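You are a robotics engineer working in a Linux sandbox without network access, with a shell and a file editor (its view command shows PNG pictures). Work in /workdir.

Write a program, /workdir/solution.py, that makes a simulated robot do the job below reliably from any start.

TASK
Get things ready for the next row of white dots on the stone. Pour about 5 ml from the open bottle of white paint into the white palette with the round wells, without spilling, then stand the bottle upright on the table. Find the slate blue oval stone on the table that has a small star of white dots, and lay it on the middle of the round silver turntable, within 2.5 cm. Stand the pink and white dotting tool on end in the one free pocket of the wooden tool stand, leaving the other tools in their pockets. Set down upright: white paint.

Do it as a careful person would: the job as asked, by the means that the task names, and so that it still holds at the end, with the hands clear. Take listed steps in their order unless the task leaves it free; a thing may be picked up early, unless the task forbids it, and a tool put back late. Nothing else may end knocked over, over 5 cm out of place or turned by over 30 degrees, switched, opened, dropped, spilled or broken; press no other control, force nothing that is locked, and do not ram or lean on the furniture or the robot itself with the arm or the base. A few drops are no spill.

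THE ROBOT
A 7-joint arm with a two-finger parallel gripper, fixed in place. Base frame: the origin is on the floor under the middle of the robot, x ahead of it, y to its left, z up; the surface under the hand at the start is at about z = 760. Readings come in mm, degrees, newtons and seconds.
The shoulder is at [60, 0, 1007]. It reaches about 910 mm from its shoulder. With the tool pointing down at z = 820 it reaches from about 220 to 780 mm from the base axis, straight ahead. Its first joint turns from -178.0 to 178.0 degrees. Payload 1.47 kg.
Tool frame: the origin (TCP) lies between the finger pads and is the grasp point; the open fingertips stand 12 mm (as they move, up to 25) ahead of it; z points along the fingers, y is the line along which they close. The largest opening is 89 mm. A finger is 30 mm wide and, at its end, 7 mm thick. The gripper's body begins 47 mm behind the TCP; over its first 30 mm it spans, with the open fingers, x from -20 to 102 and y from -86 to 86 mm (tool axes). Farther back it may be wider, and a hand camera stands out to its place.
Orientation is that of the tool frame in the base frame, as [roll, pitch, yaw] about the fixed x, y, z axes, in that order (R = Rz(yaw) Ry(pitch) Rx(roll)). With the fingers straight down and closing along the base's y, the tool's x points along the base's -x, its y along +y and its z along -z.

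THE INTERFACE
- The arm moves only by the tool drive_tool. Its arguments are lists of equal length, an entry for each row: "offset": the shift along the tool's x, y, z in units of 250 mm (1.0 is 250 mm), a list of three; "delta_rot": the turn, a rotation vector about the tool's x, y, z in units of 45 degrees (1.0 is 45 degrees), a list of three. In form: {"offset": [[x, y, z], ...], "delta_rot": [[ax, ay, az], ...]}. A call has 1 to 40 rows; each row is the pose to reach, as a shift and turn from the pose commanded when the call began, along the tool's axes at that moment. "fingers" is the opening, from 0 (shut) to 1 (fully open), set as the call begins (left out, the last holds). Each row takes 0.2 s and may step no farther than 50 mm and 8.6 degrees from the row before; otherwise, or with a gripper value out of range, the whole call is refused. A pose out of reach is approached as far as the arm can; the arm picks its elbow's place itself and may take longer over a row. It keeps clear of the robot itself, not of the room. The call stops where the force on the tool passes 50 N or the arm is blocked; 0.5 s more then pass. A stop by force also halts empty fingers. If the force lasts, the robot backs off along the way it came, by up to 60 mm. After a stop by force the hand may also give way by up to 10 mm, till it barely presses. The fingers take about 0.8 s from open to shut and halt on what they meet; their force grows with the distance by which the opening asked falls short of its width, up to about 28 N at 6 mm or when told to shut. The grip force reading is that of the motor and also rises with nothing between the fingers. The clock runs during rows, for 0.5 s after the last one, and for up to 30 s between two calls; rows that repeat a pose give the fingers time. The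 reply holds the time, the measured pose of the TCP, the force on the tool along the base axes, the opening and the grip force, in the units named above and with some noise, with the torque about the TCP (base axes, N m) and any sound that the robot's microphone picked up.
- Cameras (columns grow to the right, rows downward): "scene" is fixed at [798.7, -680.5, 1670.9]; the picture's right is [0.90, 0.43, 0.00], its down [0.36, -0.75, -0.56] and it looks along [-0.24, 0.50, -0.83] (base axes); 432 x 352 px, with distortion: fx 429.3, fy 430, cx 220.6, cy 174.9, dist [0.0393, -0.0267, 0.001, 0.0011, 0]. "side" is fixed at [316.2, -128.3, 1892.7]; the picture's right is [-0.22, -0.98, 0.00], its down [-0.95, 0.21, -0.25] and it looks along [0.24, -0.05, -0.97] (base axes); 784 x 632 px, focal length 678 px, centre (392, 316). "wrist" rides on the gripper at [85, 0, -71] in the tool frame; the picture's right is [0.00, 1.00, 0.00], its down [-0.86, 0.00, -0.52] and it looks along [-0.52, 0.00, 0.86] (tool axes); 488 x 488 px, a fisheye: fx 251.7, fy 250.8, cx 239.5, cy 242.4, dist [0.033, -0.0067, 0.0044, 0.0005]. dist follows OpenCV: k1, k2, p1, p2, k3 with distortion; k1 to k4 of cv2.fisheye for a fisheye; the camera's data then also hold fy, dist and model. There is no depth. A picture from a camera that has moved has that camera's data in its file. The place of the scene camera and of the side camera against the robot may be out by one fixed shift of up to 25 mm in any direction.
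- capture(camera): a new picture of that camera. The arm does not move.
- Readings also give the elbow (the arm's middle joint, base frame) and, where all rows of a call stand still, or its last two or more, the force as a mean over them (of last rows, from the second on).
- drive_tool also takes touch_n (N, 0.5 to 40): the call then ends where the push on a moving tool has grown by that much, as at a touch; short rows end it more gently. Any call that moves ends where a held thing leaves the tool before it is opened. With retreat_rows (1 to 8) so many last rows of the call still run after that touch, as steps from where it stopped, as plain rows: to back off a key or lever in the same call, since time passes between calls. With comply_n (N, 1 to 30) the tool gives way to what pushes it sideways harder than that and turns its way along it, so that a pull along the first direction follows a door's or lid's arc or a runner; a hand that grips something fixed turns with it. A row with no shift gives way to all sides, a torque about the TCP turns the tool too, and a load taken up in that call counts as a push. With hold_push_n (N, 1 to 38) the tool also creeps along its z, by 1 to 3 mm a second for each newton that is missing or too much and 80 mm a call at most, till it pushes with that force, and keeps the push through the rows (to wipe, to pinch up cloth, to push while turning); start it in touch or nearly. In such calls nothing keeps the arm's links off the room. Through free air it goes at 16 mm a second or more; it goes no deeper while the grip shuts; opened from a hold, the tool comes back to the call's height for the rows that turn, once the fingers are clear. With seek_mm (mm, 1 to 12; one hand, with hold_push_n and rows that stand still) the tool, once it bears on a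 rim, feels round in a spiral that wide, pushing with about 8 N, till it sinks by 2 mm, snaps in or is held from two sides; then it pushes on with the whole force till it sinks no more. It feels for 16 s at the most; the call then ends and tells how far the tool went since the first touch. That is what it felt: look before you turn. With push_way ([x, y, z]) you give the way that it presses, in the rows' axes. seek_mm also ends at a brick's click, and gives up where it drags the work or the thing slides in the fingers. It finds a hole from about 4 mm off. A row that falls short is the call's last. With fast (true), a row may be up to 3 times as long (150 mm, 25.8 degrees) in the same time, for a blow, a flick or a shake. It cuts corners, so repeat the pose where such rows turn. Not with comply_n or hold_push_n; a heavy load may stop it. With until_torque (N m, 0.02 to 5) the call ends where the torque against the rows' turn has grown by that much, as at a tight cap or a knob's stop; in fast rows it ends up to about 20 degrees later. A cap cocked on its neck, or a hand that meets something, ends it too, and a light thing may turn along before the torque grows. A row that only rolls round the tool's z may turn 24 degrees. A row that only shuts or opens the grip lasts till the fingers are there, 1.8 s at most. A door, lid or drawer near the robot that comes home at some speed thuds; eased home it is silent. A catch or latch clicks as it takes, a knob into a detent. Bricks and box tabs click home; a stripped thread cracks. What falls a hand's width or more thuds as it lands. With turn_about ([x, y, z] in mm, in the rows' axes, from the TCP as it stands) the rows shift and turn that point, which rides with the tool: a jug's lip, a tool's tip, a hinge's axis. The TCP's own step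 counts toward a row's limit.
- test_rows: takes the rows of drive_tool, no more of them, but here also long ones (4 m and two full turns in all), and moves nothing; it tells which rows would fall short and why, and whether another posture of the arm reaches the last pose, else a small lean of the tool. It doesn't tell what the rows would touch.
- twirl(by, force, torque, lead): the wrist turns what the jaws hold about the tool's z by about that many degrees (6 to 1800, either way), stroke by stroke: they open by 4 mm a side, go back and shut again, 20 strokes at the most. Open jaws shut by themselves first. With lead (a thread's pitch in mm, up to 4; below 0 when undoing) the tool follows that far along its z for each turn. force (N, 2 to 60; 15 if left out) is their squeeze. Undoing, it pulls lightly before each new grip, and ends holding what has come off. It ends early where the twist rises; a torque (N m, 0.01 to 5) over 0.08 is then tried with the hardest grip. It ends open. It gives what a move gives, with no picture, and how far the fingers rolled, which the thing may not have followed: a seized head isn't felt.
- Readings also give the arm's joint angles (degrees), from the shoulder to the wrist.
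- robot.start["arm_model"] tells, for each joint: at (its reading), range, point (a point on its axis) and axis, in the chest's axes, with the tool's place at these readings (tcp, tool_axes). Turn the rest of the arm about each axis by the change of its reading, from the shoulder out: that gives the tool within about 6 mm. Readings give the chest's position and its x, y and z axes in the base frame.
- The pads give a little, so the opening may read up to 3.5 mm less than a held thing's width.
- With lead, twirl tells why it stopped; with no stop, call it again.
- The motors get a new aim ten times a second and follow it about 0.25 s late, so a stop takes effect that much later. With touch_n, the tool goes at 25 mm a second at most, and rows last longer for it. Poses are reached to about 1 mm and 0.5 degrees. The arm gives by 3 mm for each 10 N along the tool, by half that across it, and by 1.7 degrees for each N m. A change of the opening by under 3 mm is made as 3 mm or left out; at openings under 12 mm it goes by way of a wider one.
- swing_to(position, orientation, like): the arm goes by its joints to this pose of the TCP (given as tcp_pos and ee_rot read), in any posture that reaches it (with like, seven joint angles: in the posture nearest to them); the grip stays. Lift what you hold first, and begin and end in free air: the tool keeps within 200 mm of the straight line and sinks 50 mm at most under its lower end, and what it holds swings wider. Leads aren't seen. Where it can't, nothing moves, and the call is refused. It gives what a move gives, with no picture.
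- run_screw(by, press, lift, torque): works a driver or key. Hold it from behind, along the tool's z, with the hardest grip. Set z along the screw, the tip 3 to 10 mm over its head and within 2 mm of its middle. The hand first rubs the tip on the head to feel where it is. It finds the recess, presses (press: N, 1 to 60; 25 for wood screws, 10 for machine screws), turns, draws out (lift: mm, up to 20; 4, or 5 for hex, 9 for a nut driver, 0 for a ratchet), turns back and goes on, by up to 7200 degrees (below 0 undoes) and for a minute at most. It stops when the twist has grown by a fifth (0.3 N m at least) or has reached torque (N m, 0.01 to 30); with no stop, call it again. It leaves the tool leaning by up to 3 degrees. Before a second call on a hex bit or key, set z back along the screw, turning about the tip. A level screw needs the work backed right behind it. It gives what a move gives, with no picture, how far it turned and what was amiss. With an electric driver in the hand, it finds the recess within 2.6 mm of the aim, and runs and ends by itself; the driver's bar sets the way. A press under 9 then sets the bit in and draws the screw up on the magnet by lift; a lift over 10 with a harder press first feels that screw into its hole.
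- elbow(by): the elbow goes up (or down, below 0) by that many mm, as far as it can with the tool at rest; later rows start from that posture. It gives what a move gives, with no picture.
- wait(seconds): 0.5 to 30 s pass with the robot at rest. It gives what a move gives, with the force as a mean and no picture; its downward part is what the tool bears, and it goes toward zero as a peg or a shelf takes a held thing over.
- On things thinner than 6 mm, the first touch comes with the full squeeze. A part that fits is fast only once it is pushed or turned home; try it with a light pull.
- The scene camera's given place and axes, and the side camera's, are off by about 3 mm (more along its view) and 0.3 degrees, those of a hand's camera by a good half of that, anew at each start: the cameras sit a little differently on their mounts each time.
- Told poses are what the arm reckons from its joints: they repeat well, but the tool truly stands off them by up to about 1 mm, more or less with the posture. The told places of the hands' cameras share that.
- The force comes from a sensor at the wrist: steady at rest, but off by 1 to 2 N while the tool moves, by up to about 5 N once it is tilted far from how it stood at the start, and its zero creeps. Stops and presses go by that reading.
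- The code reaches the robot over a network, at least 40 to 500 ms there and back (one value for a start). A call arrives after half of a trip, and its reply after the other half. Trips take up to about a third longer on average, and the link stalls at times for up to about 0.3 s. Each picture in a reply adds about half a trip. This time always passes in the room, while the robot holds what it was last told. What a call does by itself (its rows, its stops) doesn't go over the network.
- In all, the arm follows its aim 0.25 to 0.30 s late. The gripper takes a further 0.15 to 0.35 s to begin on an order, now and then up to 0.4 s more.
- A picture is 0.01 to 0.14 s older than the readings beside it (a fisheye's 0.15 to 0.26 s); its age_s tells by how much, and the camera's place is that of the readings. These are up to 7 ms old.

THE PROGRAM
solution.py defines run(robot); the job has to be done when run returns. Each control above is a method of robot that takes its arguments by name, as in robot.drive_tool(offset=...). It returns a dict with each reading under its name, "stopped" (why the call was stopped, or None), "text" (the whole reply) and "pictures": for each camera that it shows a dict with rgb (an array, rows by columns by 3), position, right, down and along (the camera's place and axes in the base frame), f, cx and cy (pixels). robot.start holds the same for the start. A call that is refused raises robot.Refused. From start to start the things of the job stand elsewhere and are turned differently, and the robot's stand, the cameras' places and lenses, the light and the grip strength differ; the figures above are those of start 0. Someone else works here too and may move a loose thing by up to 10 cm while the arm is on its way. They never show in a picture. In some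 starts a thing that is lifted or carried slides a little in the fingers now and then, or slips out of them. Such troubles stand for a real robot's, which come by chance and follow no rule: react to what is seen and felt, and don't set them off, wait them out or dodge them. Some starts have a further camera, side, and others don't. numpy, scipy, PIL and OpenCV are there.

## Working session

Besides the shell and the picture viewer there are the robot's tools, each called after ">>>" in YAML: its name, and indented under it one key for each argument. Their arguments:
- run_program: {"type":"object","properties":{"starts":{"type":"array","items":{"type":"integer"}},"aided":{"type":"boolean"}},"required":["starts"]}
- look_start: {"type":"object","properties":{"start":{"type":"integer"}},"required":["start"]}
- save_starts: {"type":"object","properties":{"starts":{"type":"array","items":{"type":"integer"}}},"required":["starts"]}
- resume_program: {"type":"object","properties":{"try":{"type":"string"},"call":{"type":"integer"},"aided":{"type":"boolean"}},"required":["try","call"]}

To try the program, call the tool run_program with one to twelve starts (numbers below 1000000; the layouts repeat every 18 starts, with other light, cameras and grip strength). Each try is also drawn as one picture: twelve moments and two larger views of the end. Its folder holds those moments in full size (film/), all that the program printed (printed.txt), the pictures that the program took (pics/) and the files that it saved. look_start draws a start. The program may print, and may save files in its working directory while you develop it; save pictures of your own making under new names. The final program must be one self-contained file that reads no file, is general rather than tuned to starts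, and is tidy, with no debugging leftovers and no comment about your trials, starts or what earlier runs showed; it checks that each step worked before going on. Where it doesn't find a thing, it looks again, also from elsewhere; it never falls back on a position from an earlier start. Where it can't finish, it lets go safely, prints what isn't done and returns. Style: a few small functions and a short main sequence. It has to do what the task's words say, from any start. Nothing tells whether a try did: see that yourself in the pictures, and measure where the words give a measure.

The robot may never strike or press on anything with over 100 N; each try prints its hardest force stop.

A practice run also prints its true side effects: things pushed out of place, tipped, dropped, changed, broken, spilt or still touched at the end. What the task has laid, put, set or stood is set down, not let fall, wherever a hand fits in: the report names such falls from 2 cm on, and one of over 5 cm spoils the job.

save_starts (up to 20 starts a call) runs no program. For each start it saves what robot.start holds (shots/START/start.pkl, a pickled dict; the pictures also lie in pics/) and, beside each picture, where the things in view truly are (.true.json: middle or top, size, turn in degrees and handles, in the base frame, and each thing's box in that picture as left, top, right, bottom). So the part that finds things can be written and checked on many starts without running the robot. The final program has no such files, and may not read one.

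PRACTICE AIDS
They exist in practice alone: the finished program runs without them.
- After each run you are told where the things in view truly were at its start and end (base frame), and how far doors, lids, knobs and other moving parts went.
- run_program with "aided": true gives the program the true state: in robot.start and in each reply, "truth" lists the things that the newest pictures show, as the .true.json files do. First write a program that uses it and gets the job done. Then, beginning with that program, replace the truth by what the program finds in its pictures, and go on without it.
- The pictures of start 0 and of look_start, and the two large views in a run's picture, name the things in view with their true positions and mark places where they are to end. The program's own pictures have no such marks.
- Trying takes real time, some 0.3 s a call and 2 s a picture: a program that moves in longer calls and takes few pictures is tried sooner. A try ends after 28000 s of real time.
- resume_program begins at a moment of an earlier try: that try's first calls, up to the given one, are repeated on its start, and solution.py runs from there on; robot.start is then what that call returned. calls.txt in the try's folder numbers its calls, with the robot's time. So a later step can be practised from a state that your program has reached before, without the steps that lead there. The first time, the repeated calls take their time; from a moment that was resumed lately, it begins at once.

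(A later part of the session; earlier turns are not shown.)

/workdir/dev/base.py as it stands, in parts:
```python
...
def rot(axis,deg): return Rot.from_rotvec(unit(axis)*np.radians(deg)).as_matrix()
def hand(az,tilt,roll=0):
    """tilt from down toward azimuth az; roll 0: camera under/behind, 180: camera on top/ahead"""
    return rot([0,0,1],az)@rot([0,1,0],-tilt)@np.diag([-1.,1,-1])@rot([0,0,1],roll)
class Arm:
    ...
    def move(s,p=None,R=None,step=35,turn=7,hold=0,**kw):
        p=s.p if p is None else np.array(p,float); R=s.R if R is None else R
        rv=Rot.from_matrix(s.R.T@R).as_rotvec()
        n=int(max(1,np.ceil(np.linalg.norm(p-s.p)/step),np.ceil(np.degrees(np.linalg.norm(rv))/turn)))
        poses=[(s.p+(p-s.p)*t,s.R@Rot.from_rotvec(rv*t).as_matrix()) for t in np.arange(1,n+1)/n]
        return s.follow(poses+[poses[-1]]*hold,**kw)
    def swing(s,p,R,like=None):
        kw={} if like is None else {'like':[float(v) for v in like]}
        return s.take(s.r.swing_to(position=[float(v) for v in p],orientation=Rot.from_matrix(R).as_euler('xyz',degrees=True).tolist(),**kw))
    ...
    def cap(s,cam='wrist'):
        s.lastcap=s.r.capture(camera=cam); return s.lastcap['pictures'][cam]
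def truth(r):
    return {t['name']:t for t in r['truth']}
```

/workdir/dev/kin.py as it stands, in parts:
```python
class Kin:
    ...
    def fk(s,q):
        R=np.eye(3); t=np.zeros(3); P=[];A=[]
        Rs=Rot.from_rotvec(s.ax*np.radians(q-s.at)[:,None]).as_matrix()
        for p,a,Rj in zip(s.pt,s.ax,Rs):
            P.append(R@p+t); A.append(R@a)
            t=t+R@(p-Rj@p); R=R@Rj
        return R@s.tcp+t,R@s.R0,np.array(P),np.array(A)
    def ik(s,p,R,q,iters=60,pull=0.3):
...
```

View /workdir/v/a.png

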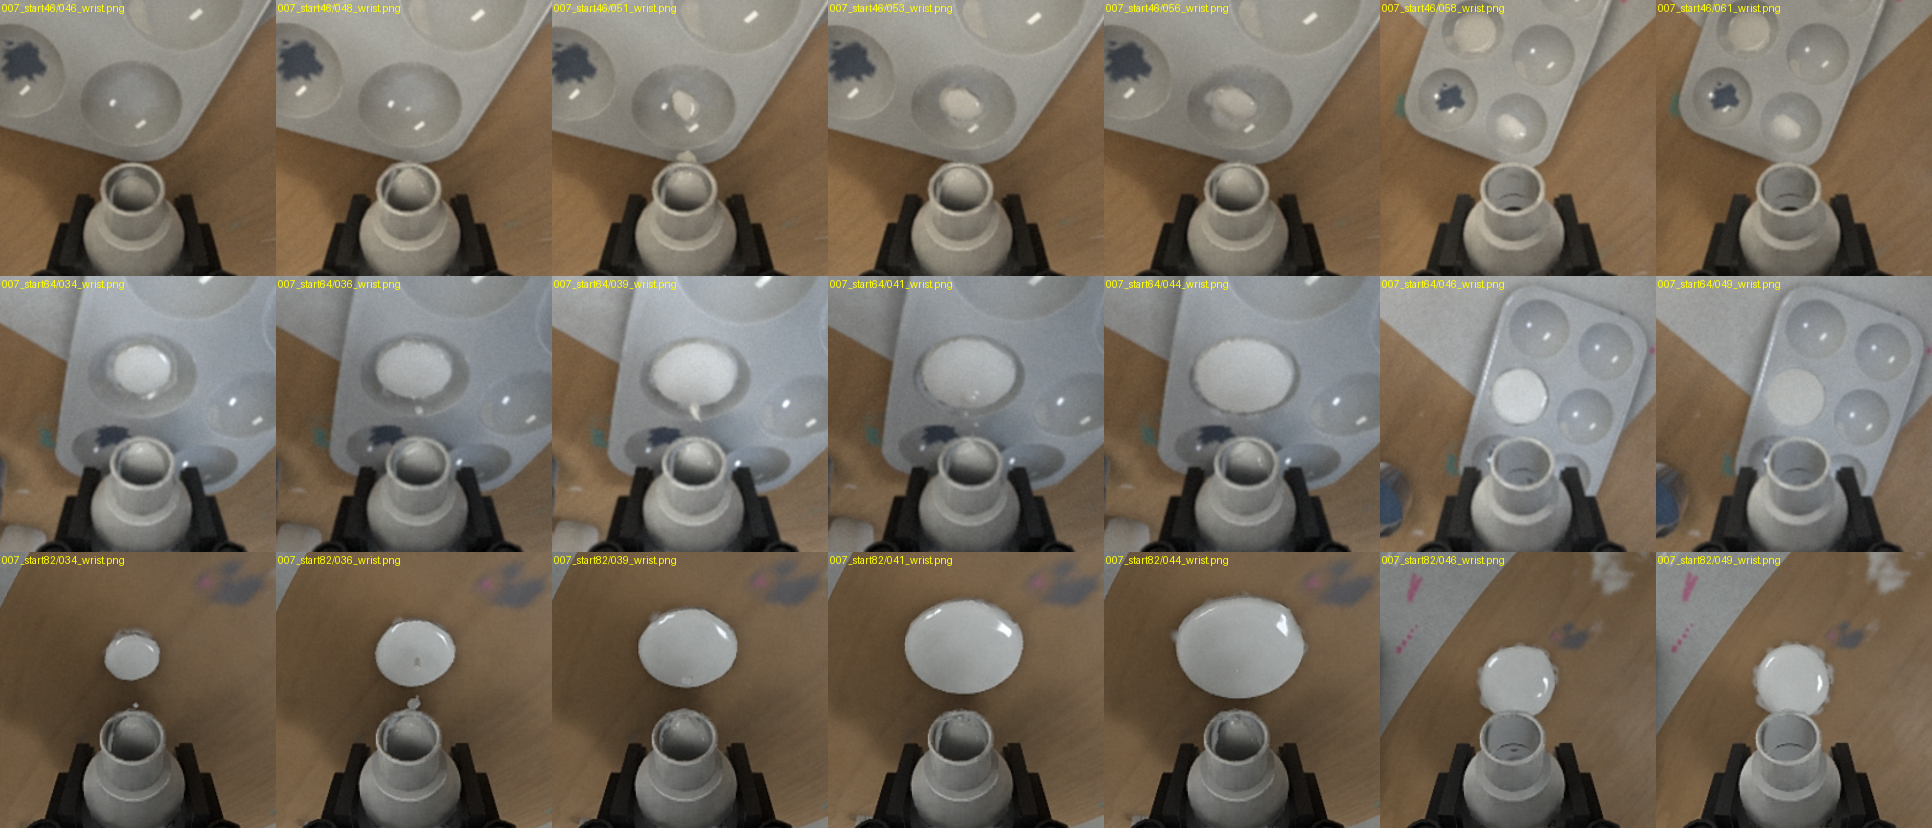

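View /workdir/runs/007_start28/film.png

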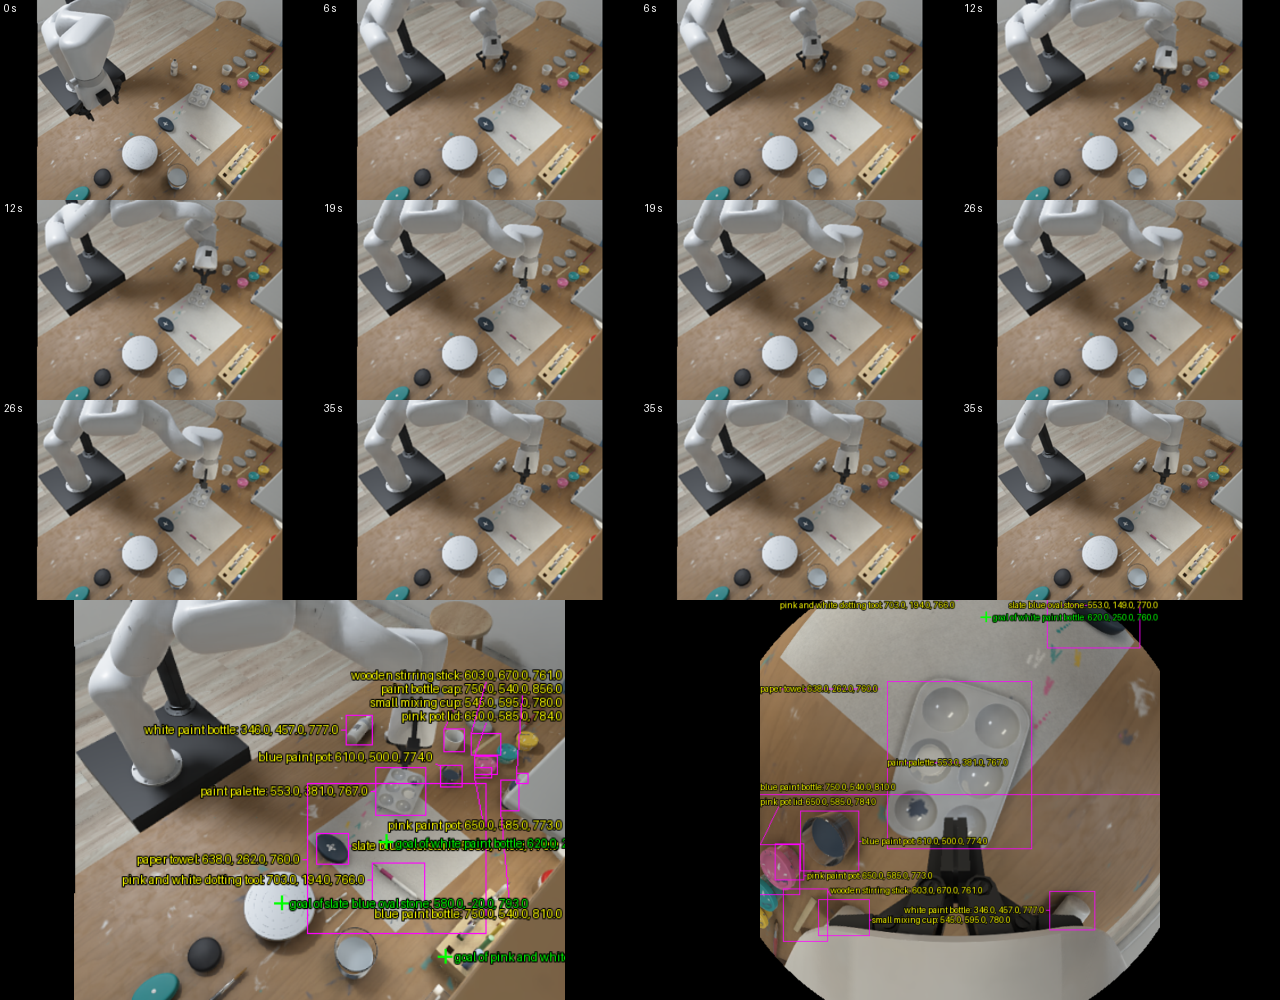

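```bash
cd /workdir; cat > dev/cam.py <<'EOF'
import numpy as np, cv2, json
from PIL import Image
def load(f):
    p=json.load(open(f[:-4]+'.json')); p['rgb']=np.array(Image.open(f).convert('RGB')); return p
def axes(p): return np.array([p['right'],p['down'],p['along']],float)
def proj(p,X):
    c=(np.asarray(X,float)-p['position'])@axes(p).T
    r=np.hypot(c[...,0],c[...,1])+1e-9; t=np.arctan2(r,c[...,2]); k=p['dist']
    d=t*(1+k[0]*t**2+k[1]*t**4+k[2]*t**6+k[3]*t**8)/r
    return np.stack([p['cx']+p['f']*d*c[...,0],p['cy']+p['fy']*d*c[...,1]],-1)
def ray(p,uv):
    x=(uv[0]-p['cx'])/p['f']; y=(uv[1]-p['cy'])/p['fy']; d=np.hypot(x,y); t=d;k=p['dist']
    for i in range(10): t=d/(1+k[0]*t**2+k[1]*t**4+k[2]*t**6+k[3]*t**8)
    return np.array([np.sin(t)*x/d,np.sin(t)*y/d,np.cos(t)])@axes(p)
def ortho(p,c,half,z,res,yaw=0):
    u=np.arange(-half[0],half[0],res); v=np.arange(-half[1],half[1],res); U,V=np.meshgrid(u,v); cs,sn=np.cos(np.radians(yaw)),np.sin(np.radians(yaw))
    X=np.stack([c[0]+U*cs-V*sn,c[1]+U*sn+V*cs,U*0+z],-1); m=proj(p,X).astype('f4')
    return cv2.remap(p['rgb'],m[...,0],m[...,1],cv2.INTER_CUBIC)
def grid(im,half,res,step=10):
    im=im.copy()
    for x in np.arange(-200,201,step):
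        c=int(round((x+half[0])/res)); r=int(round((x+half[1])/res))
        col=(255,0,0) if x==0 else (0,160,255)
        if 0<=c<im.shape[1]: im[::4,c]=col
        if 0<=r<im.shape[0]: im[r,::4]=col
    return im
EOF
python3 - <<'EOF'
exec(open('/workdir/dev/cam.py').read())
d='/workdir/runs/003_start0/pics/'
rows=[]
h=(75,50)
rows.append(np.hstack([grid(ortho(load(d+f'{n}_wrist.png'),(766,-8),h,772.5,.25,37+90),h,.25) for n in('004','007')]))
rows.append(np.hstack([grid(ortho(load(d+f'{n}_wrist.png'),(703,-206),(75,20),766,.25,4),(75,20),.25) for n in('010','012')]))
h=(75,30)
for z in (805,812):
  rows.append(np.hstack([grid(ortho(load(d+f'{n}_wrist.png'),(862,-258),h,z,.25,90),h,.25) for n in('015','017')]))
Image.fromarray(np.vstack(rows)).save('/workdir/v/a.png')
exec(open('/workdir/dev/base.py').read()); exec(open('/workdir/dev/kin.py').read())
np.set_printoptions(precision=0,suppress=True,linewidth=150)
k=Kin(pickle.load(open('/workdir/shots/10/start.pkl','rb')))
Q=np.array([[42.5,45.5,4,77,-30,66.6,116.4],[33.5,42.9,10,82.1,-20,58.2,108.3],[23.7,44,17.2,84.1,-8.6,53.4,97.6],[12.2,46.3,26.8,85,1.2,52.7,87.3],[.4,52.5,36,81.2,13.9,59.1,74.3]])
q=Q[0]
for r in Q[1:]:
    p,R=k.fk(r)[:2]; q,e=k.ik(p,R,q,pull=0); print(q,r)
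EOF
```

```text
[ 33.  43.  10.  82. -20.  58. 108.] [ 34.  43.  10.  82. -20.  58. 108.]
[23. 44. 18. 84. -9. 53. 98.] [24. 44. 17. 84. -9. 53. 98.]
[13. 46. 25. 85.  2. 53. 87.] [12. 46. 27. 85.  1. 53. 87.]
[ 1. 52. 35. 81. 15. 59. 74.] [ 0. 52. 36. 81. 14. 59. 74.]
```

View /workdir/v/a.png

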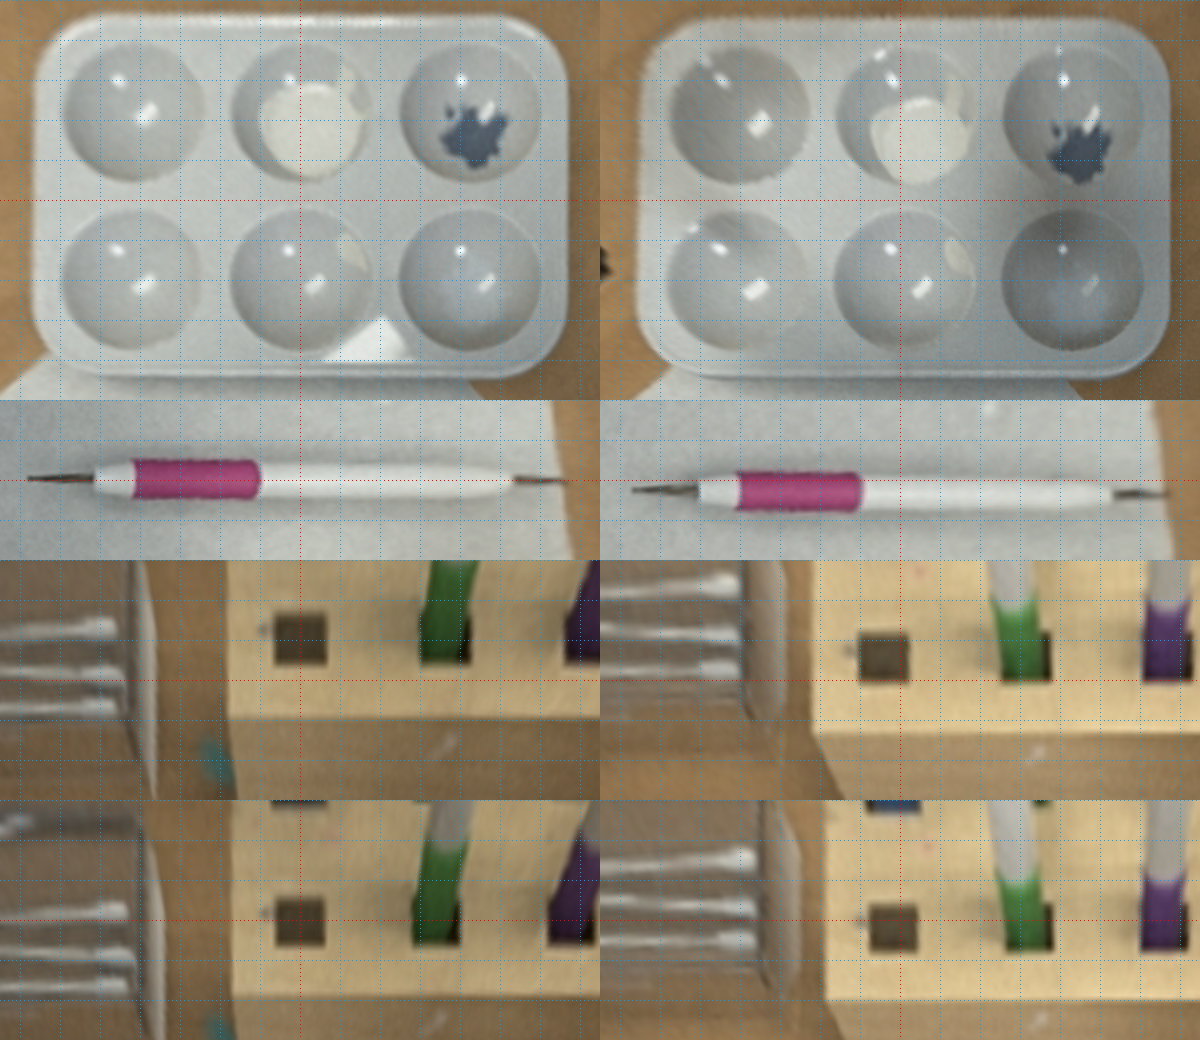

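```bash
cd /workdir; cat > dev/e4.py <<'EOF'
CAM=np.array([85,0,-71.])
def polar(az,r,z): return np.array([60+r*np.cos(np.radians(az)),r*np.sin(np.radians(az)),z])
def bearing(p): return np.degrees(np.arctan2(p[1],p[0]-60))
def run(robot):
    a=Arm(robot); T=truth(robot.start); k=Kin(robot.start)
    def shot(name,p,R):
        a.move(p,R,hold=2); pic=a.cap(); 
        print(name,np.round(a.p-p,1),a.q)
        pickle.dump((pic,a.p,a.R,T),open(name+'.pkl','wb'))
    p,R=polar(10,400,1100),hand(10,20,180)
    q,e=k.ik(p,R,[10,0,0,100,0,60,0]); a.swing(p,R,q)
    shot('ov0',p,R)
    print(robot.test_rows(offset=[[0,0,.1],[0,0,4]],delta_rot=[[0,0,0],[0,0,0]]))
    shot('ov1',polar(-20,400,1100),hand(-20,20,180))
    a.move(polar(10,350,1100),hand(10,10,180))
    shot('ov2',polar(45,300,1100),hand(45,5,180))
    def over(name,x,h,az,lean,back=0):
        R=hand(az,lean,180); c=np.array([x[0],x[1],h])-rot([0,0,1],az)@[back,0,0]
        shot(name,c-R@CAM,R)
    b=T['white paint bottle']['centre']
    over('bottle',b,1060,bearing(b)+90,25)
    a.move(polar(25,400,1050),hand(25,20,180))
    for n,m in (('palette','paint palette'),('stone','slate blue oval stone'),('tool','pink and white dotting tool'),('turntable','turntable top')):
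        x=T[m].get('centre',T[m].get('top')); over(n,x,1020,bearing(x),25)
    x=T['free tool stand pocket']['top']; over('pocket',x,1020,bearing(x),40,70)
EOF
cat dev/base.py dev/kin.py dev/e4.py > solution.py
```

```text
(no output)
```

>>> run_program:
  starts: [0,1,2,3,4,5,6,7,8,9,11,12]
  aided: true

```text
start 0: the program ran to its end; ended at 31 s after 22 calls; force stops 0; side effects: none; picture: runs/008_start0/film.png
truly, at the start (base frame, mm): white paint bottle middle [279.0, 112.0, 810.0], turned 57.0 degrees; paint palette middle [766.0, -8.0, 766.0], turned 37.0 degrees; craft table top [620.0, -150.0, 760.0], turned -90.0 degrees; slate blue oval stone middle [622.0, -18.0, 770.0], turned -87.0 degrees; turntable top top [580.0, -420.0, 793.0], turned -90.0 degrees; pink and white dotting tool middle [703.0, -206.0, 766.0], turned 4.0 degrees; free tool stand pocket top [862.0, -258.0, 768.0], turned -90.0 degrees; paint bottle cap middle [410.0, 100.0, 767.0], turned -90.0 degrees; paper towel middle [638.0, -138.0, 760.0], its own corners [[507.0, 10.0, 760.0], [489.0, -269.0, 760.0], [769.0, -287.0, 760.0], [786.0, -7.0, 760.0]], 100% lying open; blue paint pot middle [610.0, 100.0, 774.0], turned -90.0 degrees
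truly, at the end (base frame, mm): white paint bottle middle [279.0, 112.0, 810.0], turned 57.0 degrees; paint palette middle [766.0, -8.0, 766.0], turned 37.0 degrees; craft table top [620.0, -150.0, 760.0], turned -90.0 degrees; slate blue oval stone middle [622.0, -18.0, 770.0], turned -87.0 degrees; turntable top top [580.0, -420.0, 793.0], turned -90.0 degrees; pink and white dotting tool middle [703.0, -206.0, 766.0], turned 4.0 degrees; free tool stand pocket top [862.0, -258.0, 768.0], turned -90.0 degrees; green and white dotting tool middle [864.0, -226.0, 836.0], turned -43.0 degrees; purple and white dotting tool middle [864.0, -192.0, 836.0], turned -43.0 degrees; yellow and white dotting tool middle [864.0, -158.0, 836.0], turned -43.0 degrees; green dotting rod middle [898.0, -224.0, 828.0], turned -90.0 degrees; blue dotting rod middle [898.0, -258.0, 828.0], turned -90.0 degrees; yellow dotting rod middle [898.0, -190.0, 828.0], turned -90.0 degrees; teal and white dotting tool middle [864.0, -124.0, 836.0], turned -47.0 degrees; orange dotting rod middle [898.0, -156.0, 828.0], turned -90.0 degrees; wooden tool stand middle [880.0, -190.0, 786.0], turned -90.0 degrees
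truly, parts that move: work lamp head turns from -40 (shut) to 40 (open) degrees: -0 at the start, -0 to -0 on the way, -0 at the end; turntable plate turns from 0 (shut) to 360 (open) degrees: -0 at the start, -0 to -0 on the way, -0 at the end; dial turns from 0 (shut) to 355 (open) degrees: 0 at the start, 0 to 0 on the way, 0 at the end
_z': [760.0, 773.0]}, {'name': 'craft table', 'top': [620.0, -150.0, 760.0], 'size': [1460.0, 760.0], 'yaw': -90.0}, {'name': 'slate blue oval stone', 'centre': [622.0, -18.0, 770.0], 'size': [53.0, 83.0, 18.0], 'yaw': -87.0, 'tilt': 0, 'foot_top_z': [761.0, 779.0]}, {'name': 'turntable top', 'top': [580.0, -420.0, 793.0], 'size': [120.0, 120.0], 'yaw': -90.0}, {'name': 'pink and white dotting tool', 'centre': [703.0, -206.0, 766.0], 'size': [136.0, 10.0, 10.0], 'yaw': 4.0, 'tilt': 11, 'foot_top_z': [759.0, 772.0]}, {'name': 'free tool stand pocket', 'top': [862.0, -258.0, 768.0], 'size': [13.0, 13.0], 'yaw': -90.0}, {'name': 'paint bottle cap', 'centre': [410.0, 100.0, 767.0], 'size': [23.0, 23.0, 15.0], 'yaw': -90.0, 'tilt': 0, 'foot_top_z': [760.0, 775.0]}, {'name': 'small mixing cup', 'centre': [545.0, 195.0, 780.0], 'size': [48.0, 47.0, 40.0], 'yaw': -90.0, 'tilt': 0, 'foot_top_z': [760.0, 800.0]}, {'name': 'blue paint pot', 'centre': [610.0, 100.0, 774.0], 'size': [48.0, 47.0, 28.0], 'yaw': -90.0, 'tilt': 0, 'foot_top_z': [760.0, 788.0]}, {'name': 'pink pot lid', 'centre': [650.0, 185.0, 784.0], 'size': [54.0, 54.0, 10.0], 'yaw': -90.0, 'tilt': 0, 'foot_top_z': [779.0, 789.0]}, {'name': 'paint bottle cap', 'centre': [750.0, 140.0, 856.0], 'size': [23.0, 23.0, 15.0], 'yaw': -105.0, 'tilt': 0, 'foot_top_z': [848.0, 863.0]}, {'name': 'pink paint pot', 'centre': [650.0, 185.0, 773.0], 'size': [46.0, 46.0, 25.0], 'yaw': -90.0, 'tilt':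 0, 'foot_top_z': [760.0, 785.0]}, {'name': 'bare oval cement stone', 'centre': [550.0, 310.0, 769.0], 'size': [53.0, 83.0, 18.0], 'yaw': -102.0, 'tilt': 0, 'foot_top_z': [760.0, 778.0]}, {'name': 'wooden stirring stick', 'centre': [603.0, 270.0, 761.0], 'size': [114.0, 10.0, 2.0], 'yaw': -94.0, 'tilt': 0, 'foot_top_z': [760.0, 762.0]}, {'name': 'teal pot lid', 'centre': [665.0, 260.0, 784.0], 'size': [54.0, 54.0, 10.0], 'yaw': -90.0, 'tilt': 0, 'foot_top_z': [779.0, 789.0]}], 'pictures': {}}
ov1 [-1.   0.1 -1.2] [ -6.6 -32.1 -10.4 130.9  -7.5  60.7   6.1]
ov2 [ 0.7 -0.4 -0.2] [ 25.1 -40.   12.9 129.7   9.1  84.5 -10.1]
bottle [ 0.1  0.7 -0.5] [  41.7  -47.1  -38.4  151.7   -2.6   74.  -101.6]
palette [1.1 0.2 1.6] [  4.6  23.7  -5.8 103.1   4.6  28.2  -3.2]
stone [-0.3  0.6 -0.4] [  5.8  -1.2  -7.6 136.7  -1.4  19.5   1.2]
tool [ 0.2 -0.5 -0. ] [ -5.   18.8 -13.5 111.    8.9  25.9  -6.2]
turntable [-0.  -0.1 -0.6] [-18.9  18.3 -20.9 112.6  14.   25.9  -9.9]
pocket [ 0.2 -0.3 -0.7] [-10.6  38.3  -7.9  90.5  15.2  11.9 -10.8]

start 1: the program ran to its end; ended at 36 s after 22 calls; force stops 0; side effects: none; picture: runs/008_start1/film.png
truly, at the start (base frame, mm): white paint bottle middle [426.0, 222.0, 810.0], turned 106.0 degrees; paint palette middle [799.0, 203.0, 767.0], turned -121.0 degrees; craft table top [670.0, 100.0, 760.0], turned -90.0 degrees; slate blue oval stone middle [568.0, 198.0, 770.0], turned -87.0 degrees; turntable top top [630.0, -170.0, 793.0], turned -90.0 degrees; pink and white dotting tool middle [753.0, 44.0, 766.0], turned 4.0 degrees; free tool stand pocket top [912.0, -8.0, 768.0], turned -90.0 degrees; turntable plate middle [630.0, -170.0, 788.0], turned to -0.0 degrees (shut 0.0, open 360.0); painting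 turntable middle [630.0, -170.0, 770.0], turned -90.0 degrees; black round stone middle [600.0, -330.0, 770.0], turned -82.0 degrees; teal oval stone middle [595.0, -430.0, 769.0], turned -10.0 degrees; cotton swab middle [691.0, -85.0, 762.0], turned -100.0 degrees; varnish brush middle [675.0, -400.0, 765.0], turned 91.0 degrees; cotton swab middle [713.0, -85.0, 762.0], turned -93.0 degrees; cotton swab middle [735.0, -85.0, 762.0], turned -86.0 degrees; rinsing water cup middle [800.0, -135.0, 798.0], turned -90.0 degrees
truly, at the end (base frame, mm): white paint bottle middle [426.0, 222.0, 810.0], turned 106.0 degrees; paint palette middle [799.0, 203.0, 767.0], turned -121.0 degrees; craft table top [670.0, 100.0, 760.0], turned -90.0 degrees; slate blue oval stone middle [568.0, 198.0, 770.0], turned -87.0 degrees; turntable top top [630.0, -170.0, 793.0], turned -90.0 degrees; pink and white dotting tool middle [753.0, 44.0, 766.0], turned 4.0 degrees; free tool stand pocket top [912.0, -8.0, 768.0], turned -90.0 degrees; green and white dotting tool middle [914.0, 24.0, 836.0], turned -43.0 degrees; purple and white dotting tool middle [914.0, 58.0, 836.0], turned -43.0 degrees; blue dotting rod middle [948.0, -8.0, 828.0], turned -90.0 degrees; green dotting rod middle [948.0, 26.0, 828.0], turned -90.0 degrees; yellow and white dotting tool middle [914.0, 92.0, 836.0], turned -43.0 degrees; yellow dotting rod middle [948.0, 60.0, 828.0], turned -90.0 degrees; rinsing water cup middle [800.0, -135.0, 798.0], turned -90.0 degrees; teal and white dotting tool middle [914.0, 126.0, 836.0], turned -47.0 degrees; wooden tool stand middle [930.0, 60.0, 786.0], turned -90.0 degrees
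truly, parts that move: turntable plate turns from 0 (shut) to 360 (open) degrees: -0 at the start, -0 to -0 on the way, -0 at the end
oulder); short by 245.0 mm and 0.0 degrees; no clear posture reaches the last pose from here)', 'truth': [{'name': 'white paint bottle', 'centre': [426.0, 222.0, 810.0], 'size': [34.0, 34.0, 100.0], 'yaw': 106.0, 'tilt': 0, 'foot_top_z': [760.0, 860.0]}, {'name': 'paint palette', 'centre': [799.0, 203.0, 767.0], 'size': [91.0, 133.0, 12.0], 'yaw': -121.0, 'tilt': 0, 'foot_top_z': [761.0, 773.0]}, {'name': 'craft table', 'top': [670.0, 100.0, 760.0], 'size': [1460.0, 760.0], 'yaw': -90.0}, {'name': 'slate blue oval stone', 'centre': [568.0, 198.0, 770.0], 'size': [53.0, 83.0, 18.0], 'yaw': -87.0, 'tilt': 0, 'foot_top_z': [760.0, 779.0]}, {'name': 'turntable top', 'top': [630.0, -170.0, 793.0], 'size': [120.0, 120.0], 'yaw': -90.0}, {'name': 'pink and white dotting tool', 'centre': [753.0, 44.0, 766.0], 'size': [136.0, 10.0, 10.0], 'yaw': 4.0, 'tilt': 11, 'foot_top_z': [759.0, 772.0]}, {'name': 'free tool stand pocket', 'top': [912.0, -8.0, 768.0], 'size': [13.0, 13.0], 'yaw': -90.0}, {'name': 'paper towel', 'centre': [688.0, 112.0, 760.0], 'corners': [[837.0, 243.0, 760.0], [557.0, 260.0, 760.0], [539.0, -19.0, 760.0], [819.0, -37.0, 760.0]], 'top_z': 760.0, 'own_corners': [[557.0, 260.0, 760.0], [539.0, -19.0, 760.0], [819.0, -37.0, 760.0], [837.0, 243.0, 760.0]], 'lies_open': 1.0}, {'name': 'turntable plate', 'centre': [630.0, -170.0, 788.0], 'handles': [[561.0, -170.0, 788.0]], 'moves': 'turns', 'axis': [0.0, 0.0, 1.0], 'pivot': [630.0, -170.0, 785.0], 'now': -0.0, 'shut_open': [0.0, 360.0]}, {'name': 'paint bottle cap', 'centre': [460.0, 350.0, 767.0], 'size': [23.0, 23.0, 15.0], 'yaw': -90.0, 'tilt': 0, 'foot_top_z': [760.0, 775.0]},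 {'name': 'cotton swab', 'centre': [691.0, -85.0, 762.0], 'size': [75.0, 5.0, 5.0], 'yaw': -100.0, 'tilt': 9, 'foot_top_z': [760.0, 765.0]}, {'name': 'painting turntable', 'centre': [630.0, -170.0, 770.0], 'size': [112.0, 112.0, 20.0], 'yaw': -90.0, 'tilt': 0, 'foot_top_z': [760.0, 780.0]}], 'pictures': {}}
ov1 [-0.7 -0.8 -0.3] [ -5.4 -31.9 -11.4 130.3  -8.2  61.2   6.9]
ov2 [0.5 0.6 0.6] [ 26.1 -39.8  12.2 129.5   8.8  84.5  -9.3]
bottle [ 0.4 -0.2 -0.4] [  38.9   -1.8  -25.5  121.4   24.4   70.  -118.3]
palette [0.6 1.9 0.7] [12.9 35.2  3.2 84.8 -2.5 35.1  1.1]
stone [-0.1  0.4 -0.5] [ 14.   -4.2   7.4 140.4   1.4  18.5  -0.8]
tool [ 0.2 -0.1  0.5] [  5.   21.5  -1.4 106.3   0.4  27.1  -0.6]
turntable [-0.5  0.8 -0.2] [ -5.5   4.5 -11.  129.9   2.2  20.8  -1.3]
pocket [-0.7  0.1 -0.3] [ 1.3 39.6 -2.  88.2  3.8 12.3 -2.5]

start 2: the program ran to its end; ended at 38 s after 22 calls; force stops 0; side effects: none; picture: runs/008_start2/film.png
truly, at the start (base frame, mm): white paint bottle middle [261.0, 107.0, 810.0], turned 114.0 degrees; paint palette middle [711.0, 56.0, 767.0], turned -167.0 degrees; craft table top [620.0, -50.0, 760.0], turned -90.0 degrees; slate blue oval stone middle [511.0, -38.0, 770.0], turned -87.0 degrees; turntable top top [580.0, -320.0, 793.0], turned -90.0 degrees; pink and white dotting tool middle [703.0, -106.0, 766.0], turned 4.0 degrees; free tool stand pocket top [862.0, -158.0, 768.0], turned -90.0 degrees; turntable plate middle [580.0, -320.0, 788.0], turned to -0.0 degrees (shut 0.0, open 360.0); painting turntable middle [580.0, -320.0, 770.0], turned -90.0 degrees; black round stone middle [550.0, -480.0, 770.0], turned -82.0 degrees
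truly, at the end (base frame, mm): white paint bottle middle [261.0, 107.0, 810.0], turned 114.0 degrees; paint palette middle [711.0, 56.0, 767.0], turned -167.0 degrees; craft table top [620.0, -50.0, 760.0], turned -90.0 degrees; slate blue oval stone middle [511.0, -38.0, 770.0], turned -87.0 degrees; turntable top top [580.0, -320.0, 793.0], turned -90.0 degrees; pink and white dotting tool middle [703.0, -106.0, 766.0], turned 4.0 degrees; free tool stand pocket top [862.0, -158.0, 768.0], turned -90.0 degrees; green and white dotting tool middle [864.0, -126.0, 836.0], turned -43.0 degrees; purple and white dotting tool middle [864.0, -92.0, 836.0], turned -43.0 degrees; yellow and white dotting tool middle [864.0, -58.0, 836.0], turned -43.0 degrees; green dotting rod middle [898.0, -124.0, 828.0], turned -90.0 degrees; blue dotting rod middle [898.0, -158.0, 828.0], turned -90.0 degrees; yellow dotting rod middle [898.0, -90.0, 828.0], turned -90.0 degrees; teal and white dotting tool middle [864.0, -24.0, 836.0], turned -47.0 degrees; orange dotting rod middle [898.0, -56.0, 828.0], turned -90.0 degrees; wooden tool stand middle [880.0, -90.0, 786.0], turned -90.0 degrees
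truly, parts that move: turntable plate turns from 0 (shut) to 360 (open) degrees: -0 at the start, -0 to -0 on the way, -0 at the end; work lamp head turns from -40 (shut) to 40 (open) degrees: -0 at the start, -0 to -0 on the way, -0 at the end
0, 760.0], 'size': [1460.0, 760.0], 'yaw': -90.0}, {'name': 'slate blue oval stone', 'centre': [511.0, -38.0, 770.0], 'size': [53.0, 83.0, 18.0], 'yaw': -87.0, 'tilt': 0, 'foot_top_z': [760.0, 779.0]}, {'name': 'turntable top', 'top': [580.0, -320.0, 793.0], 'size': [120.0, 120.0], 'yaw': -90.0}, {'name': 'pink and white dotting tool', 'centre': [703.0, -106.0, 766.0], 'size': [136.0, 10.0, 10.0], 'yaw': 4.0, 'tilt': 11, 'foot_top_z': [759.0, 772.0]}, {'name': 'free tool stand pocket', 'top': [862.0, -158.0, 768.0], 'size': [13.0, 13.0], 'yaw': -90.0}, {'name': 'paint bottle cap', 'centre': [410.0, 200.0, 767.0], 'size': [23.0, 23.0, 15.0], 'yaw': -90.0, 'tilt': 0, 'foot_top_z': [760.0, 775.0]}, {'name': 'blue paint pot', 'centre': [610.0, 200.0, 774.0], 'size': [48.0, 47.0, 28.0], 'yaw': -90.0, 'tilt': 0, 'foot_top_z': [760.0, 788.0]}, {'name': 'paper towel', 'centre': [638.0, -38.0, 760.0], 'corners': [[787.0, 93.0, 760.0], [507.0, 111.0, 760.0], [489.0, -169.0, 760.0], [769.0, -187.0, 760.0]], 'top_z': 760.0, 'own_corners': [[507.0, 111.0, 760.0], [489.0, -169.0, 760.0], [769.0, -187.0, 760.0], [787.0, 93.0, 760.0]], 'lies_open': 1.0}, {'name': 'small mixing cup', 'centre': [545.0, 295.0, 780.0], 'size': [48.0, 47.0, 40.0], 'yaw': -90.0, 'tilt': 0, 'foot_top_z': [760.0, 800.0]}, {'name': 'work lamp head', 'centre': [860.0, -3.0, 1171.0], 'handles': [[808.0, -5.0, 1171.0]], 'moves': 'turns', 'axis': [0.0, -1.0, 0.0], 'pivot': [860.0, -5.0, 1172.0], 'now': -0.0, 'shut_open': [-40.0, 40.0]}, {'name': 'paint bottle cap', 'centre':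 [750.0, 240.0, 856.0], 'size': [23.0, 23.0, 15.0], 'yaw': -105.0, 'tilt': 0, 'foot_top_z': [848.0, 863.0]}, {'name': 'pink pot lid', 'centre': [650.0, 285.0, 784.0], 'size': [54.0, 54.0, 10.0], 'yaw': -90.0, 'tilt': 0, 'foot_top_z': [779.0, 789.0]}, {'name': 'pink paint pot', 'centre': [650.0, 285.0, 773.0], 'size': [46.0, 46.0, 25.0], 'yaw': -90.0, 'tilt': 0, 'foot_top_z': [760.0, 785.0]}], 'pictures': {}}
ov1 [-0.4 -0.3  0. ] [ -6.1 -31.9 -10.7 130.4  -7.9  61.1   6.3]
ov2 [-0.1 -0.7  1.4] [ 25.5 -40.   12.4 129.5   9.1  84.8 -10. ]
bottle [-0.3  0.4 -1. ] [  40.5  -51.2  -38.   153.6   -4.1   76.6 -100.9]
palette [1. 1. 1.] [  7.6  14.5  -2.6 116.4   1.4  23.9  -1.2]
stone [ 0.8  0.5 -0. ] [  1.5 -22.8  -7.2 157.3  -6.2  20.6   4.4]
tool [-0.2 -0.8  0.7] [  0.8  14.3 -10.5 117.1   5.8  23.8  -4.1]
turntable [-0.  -0.   0.9] [-10.5   7.6 -21.  126.3   6.7  21.7  -5. ]
pocket [-0.1 -0.1 -1.2] [-5.2 33.6 -5.9 98.6 11.5  8.  -8.5]

start 3: the program ran to its end; ended at 42 s after 22 calls; force stops 0; side effects: none; picture: runs/008_start3/film.png
truly, at the start (base frame, mm): white paint bottle middle [285.0, 415.0, 810.0], turned -149.0 degrees; paint palette middle [731.0, 325.0, 767.0], turned -131.0 degrees; craft table top [620.0, 200.0, 760.0], turned -90.0 degrees; slate blue oval stone middle [530.0, 88.0, 770.0], turned -87.0 degrees; turntable top top [580.0, -70.0, 793.0], turned -90.0 degrees; pink and white dotting tool middle [703.0, 144.0, 766.0], turned 4.0 degrees; free tool stand pocket top [862.0, 92.0, 768.0], turned -90.0 degrees; paint bottle cap middle [410.0, 450.0, 767.0], turned -90.0 degrees; paper towel middle [638.0, 212.0, 760.0], its own corners [[507.0, 360.0, 760.0], [490.0, 81.0, 760.0], [769.0, 63.0, 760.0], [787.0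, 343.0, 760.0]], 100% lying open; blue paint pot middle [610.0, 450.0, 774.0], turned -90.0 degrees; small mixing cup middle [545.0, 545.0, 780.0], turned -90.0 degrees; pink pot lid middle [650.0, 535.0, 784.0], turned -90.0 degrees; pink paint pot middle [650.0, 535.0, 773.0], turned -90.0 degrees; paint bottle cap middle [750.0, 490.0, 856.0], turned -105.0 degrees; cotton swab middle [641.0, 15.0, 762.0], turned -100.0 degrees; cotton swab middle [663.0, 15.0, 762.0], turned -93.0 degrees
truly, at the end (base frame, mm): white paint bottle middle [285.0, 415.0, 810.0], turned -149.0 degrees; paint palette middle [731.0, 325.0, 767.0], turned -131.0 degrees; craft table top [620.0, 200.0, 760.0], turned -90.0 degrees; slate blue oval stone middle [530.0, 88.0, 770.0], turned -87.0 degrees; turntable top top [580.0, -70.0, 793.0], turned -90.0 degrees; pink and white dotting tool middle [703.0, 144.0, 766.0], turned 4.0 degrees; free tool stand pocket top [862.0, 92.0, 768.0], turned -90.0 degrees; green and white dotting tool middle [864.0, 124.0, 836.0], turned -43.0 degrees; purple and white dotting tool middle [864.0, 158.0, 836.0], turned -43.0 degrees; blue dotting rod middle [898.0, 92.0, 828.0], turned -90.0 degrees; green dotting rod middle [898.0, 126.0, 828.0], turned -90.0 degrees; yellow and white dotting tool middle [864.0, 192.0, 836.0], turned -43.0 degrees; yellow dotting rod middle [898.0, 160.0, 828.0], turned -90.0 degrees; rinsing water cup middle [750.0, -35.0, 798.0], turned -90.0 degrees; wooden tool stand middle [880.0, 160.0, 786.0], turned -90.0 degrees; cotton swab middle [685.0, 15.0, 762.0], turned -86.0 degrees
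truly, parts that move: turntable plate turns from 0 (shut) to 360 (open) degrees: -0 at the start, -0 to -0 on the way, -0 at the end; work lamp head turns from -40 (shut) to 40 (open) degrees: -0 at the start, -0 to -0 on the way, -0 at the end
: 'slate blue oval stone', 'centre': [530.0, 88.0, 770.0], 'size': [53.0, 83.0, 18.0], 'yaw': -87.0, 'tilt': 0, 'foot_top_z': [760.0, 779.0]}, {'name': 'turntable top', 'top': [580.0, -70.0, 793.0], 'size': [120.0, 120.0], 'yaw': -90.0}, {'name': 'pink and white dotting tool', 'centre': [703.0, 144.0, 766.0], 'size': [136.0, 10.0, 10.0], 'yaw': 4.0, 'tilt': 11, 'foot_top_z': [759.0, 772.0]}, {'name': 'free tool stand pocket', 'top': [862.0, 92.0, 768.0], 'size': [13.0, 13.0], 'yaw': -90.0}, {'name': 'turntable plate', 'centre': [580.0, -70.0, 788.0], 'handles': [[511.0, -70.0, 788.0]], 'moves': 'turns', 'axis': [0.0, 0.0, 1.0], 'pivot': [580.0, -70.0, 785.0], 'now': -0.0, 'shut_open': [0.0, 360.0]}, {'name': 'painting turntable', 'centre': [580.0, -70.0, 770.0], 'size': [112.0, 112.0, 20.0], 'yaw': -90.0, 'tilt': 0, 'foot_top_z': [760.0, 780.0]}, {'name': 'cotton swab', 'centre': [641.0, 15.0, 762.0], 'size': [75.0, 5.0, 5.0], 'yaw': -100.0, 'tilt': 9, 'foot_top_z': [760.0, 765.0]}, {'name': 'cotton swab', 'centre': [663.0, 15.0, 762.0], 'size': [75.0, 5.0, 5.0], 'yaw': -93.0, 'tilt': 9, 'foot_top_z': [760.0, 765.0]}, {'name': 'paper towel', 'centre': [638.0, 212.0, 760.0], 'corners': [[787.0, 343.0, 760.0], [507.0, 360.0, 760.0], [490.0, 81.0, 760.0], [769.0, 63.0, 760.0]], 'top_z': 760.0, 'own_corners': [[507.0, 360.0, 760.0], [490.0, 81.0, 760.0], [769.0, 63.0, 760.0], [787.0, 343.0, 760.0]], 'lies_open': 1.0}, {'name': 'cotton swab', 'centre': [685.0, 15.0, 762.0], 'size': [75.0, 5.0, 5.0], 'yaw': -86.0, 'tilt': 9, 'foot_top_z':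 [760.0, 765.0]}, {'name': 'rinsing water cup', 'centre': [750.0, -35.0, 798.0], 'size': [76.0, 74.0, 75.0], 'yaw': -90.0, 'tilt': 0, 'foot_top_z': [760.0, 835.0]}, {'name': 'work lamp head', 'centre': [860.0, 247.0, 1171.0], 'handles': [[808.0, 245.0, 1171.0]], 'moves': 'turns', 'axis': [0.0, -1.0, 0.0], 'pivot': [860.0, 245.0, 1172.0], 'now': -0.0, 'shut_open': [-40.0, 40.0]}], 'pictures': {}}
ov1 [-0.7 -0.4 -1. ] [ -7.6 -32.   -9.6 130.9  -7.2  60.5   5.9]
ov2 [ 0.7 -0.5 -0.4] [ 25.5 -39.8  12.7 129.5   8.8  84.6  -9.6]
bottle [-0.  1.  1.] [  46.1    6.1   -1.2  112.1   25.7   71.1 -117.1]
palette [-0.4  0.8 -0.2] [ 16.7  31.4  11.1  91.6 -10.3  32.9   6.7]
stone [ 1.2 -0.9 -0.3] [  6.1 -17.1   4.8 152.9   3.6  18.9  -3.1]
tool [ 0.4 -0.3  0.2] [  6.3  15.6   6.4 114.8  -3.6  25.    2.5]
turntable [-0.6  0.1 -1.1] [ -4.6  -8.   -3.2 144.2   0.   18.9   0. ]
pocket [-0.   0.5 -0.3] [  4.9  31.6   1.4 101.8  -5.1   6.3   4. ]

start 4: the program ran to its end; ended at 32 s after 22 calls; force stops 0; side effects: none; picture: runs/008_start4/film.png
truly, at the start (base frame, mm): white paint bottle middle [335.0, 228.0, 810.0], turned -78.0 degrees; paint palette middle [725.0, 61.0, 767.0], turned 84.0 degrees; craft table top [620.0, -50.0, 760.0], turned -90.0 degrees; slate blue oval stone middle [531.0, -38.0, 770.0], turned -87.0 degrees; turntable top top [580.0, -320.0, 793.0], turned -90.0 degrees; pink and white dotting tool middle [703.0, -106.0, 766.0], turned 4.0 degrees; free tool stand pocket top [862.0, -158.0, 768.0], turned -90.0 degrees; paint bottle cap middle [410.0, 200.0, 767.0], turned -90.0 degrees; small mixing cup middle [545.0, 295.0, 780.0], turned -90.0 degrees; bare oval cement stone middle [550.0, 410.0, 769.0], turned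 -102.0 degrees; blue paint pot middle [610.0, 200.0, 774.0], turned -90.0 degrees; pink pot lid middle [650.0, 285.0, 784.0], turned -90.0 degrees; wooden stirring stick middle [603.0, 370.0, 761.0], turned -94.0 degrees; pink paint pot middle [650.0, 285.0, 773.0], turned -90.0 degrees; teal pot lid middle [665.0, 360.0, 784.0], turned -90.0 degrees; left table drawer middle [419.0, 330.0, 659.0], slid to 0.0 (shut 0.0, open 320.0)
truly, at the end (base frame, mm): white paint bottle middle [335.0, 228.0, 810.0], turned -78.0 degrees; paint palette middle [725.0, 61.0, 767.0], turned 84.0 degrees; craft table top [620.0, -50.0, 760.0], turned -90.0 degrees; slate blue oval stone middle [531.0, -38.0, 770.0], turned -87.0 degrees; turntable top top [580.0, -320.0, 793.0], turned -90.0 degrees; pink and white dotting tool middle [703.0, -106.0, 766.0], turned 4.0 degrees; free tool stand pocket top [862.0, -158.0, 768.0], turned -90.0 degrees; green and white dotting tool middle [864.0, -126.0, 836.0], turned -43.0 degrees; purple and white dotting tool middle [864.0, -92.0, 836.0], turned -43.0 degrees; yellow and white dotting tool middle [864.0, -58.0, 836.0], turned -43.0 degrees; green dotting rod middle [898.0, -124.0, 828.0], turned -90.0 degrees; blue dotting rod middle [898.0, -158.0, 828.0], turned -90.0 degrees; yellow dotting rod middle [898.0, -90.0, 828.0], turned -90.0 degrees; teal and white dotting tool middle [864.0, -24.0, 836.0], turned -47.0 degrees; orange dotting rod middle [898.0, -56.0, 828.0], turned -90.0 degrees; wooden tool stand middle [880.0, -90.0, 786.0], turned -90.0 degrees
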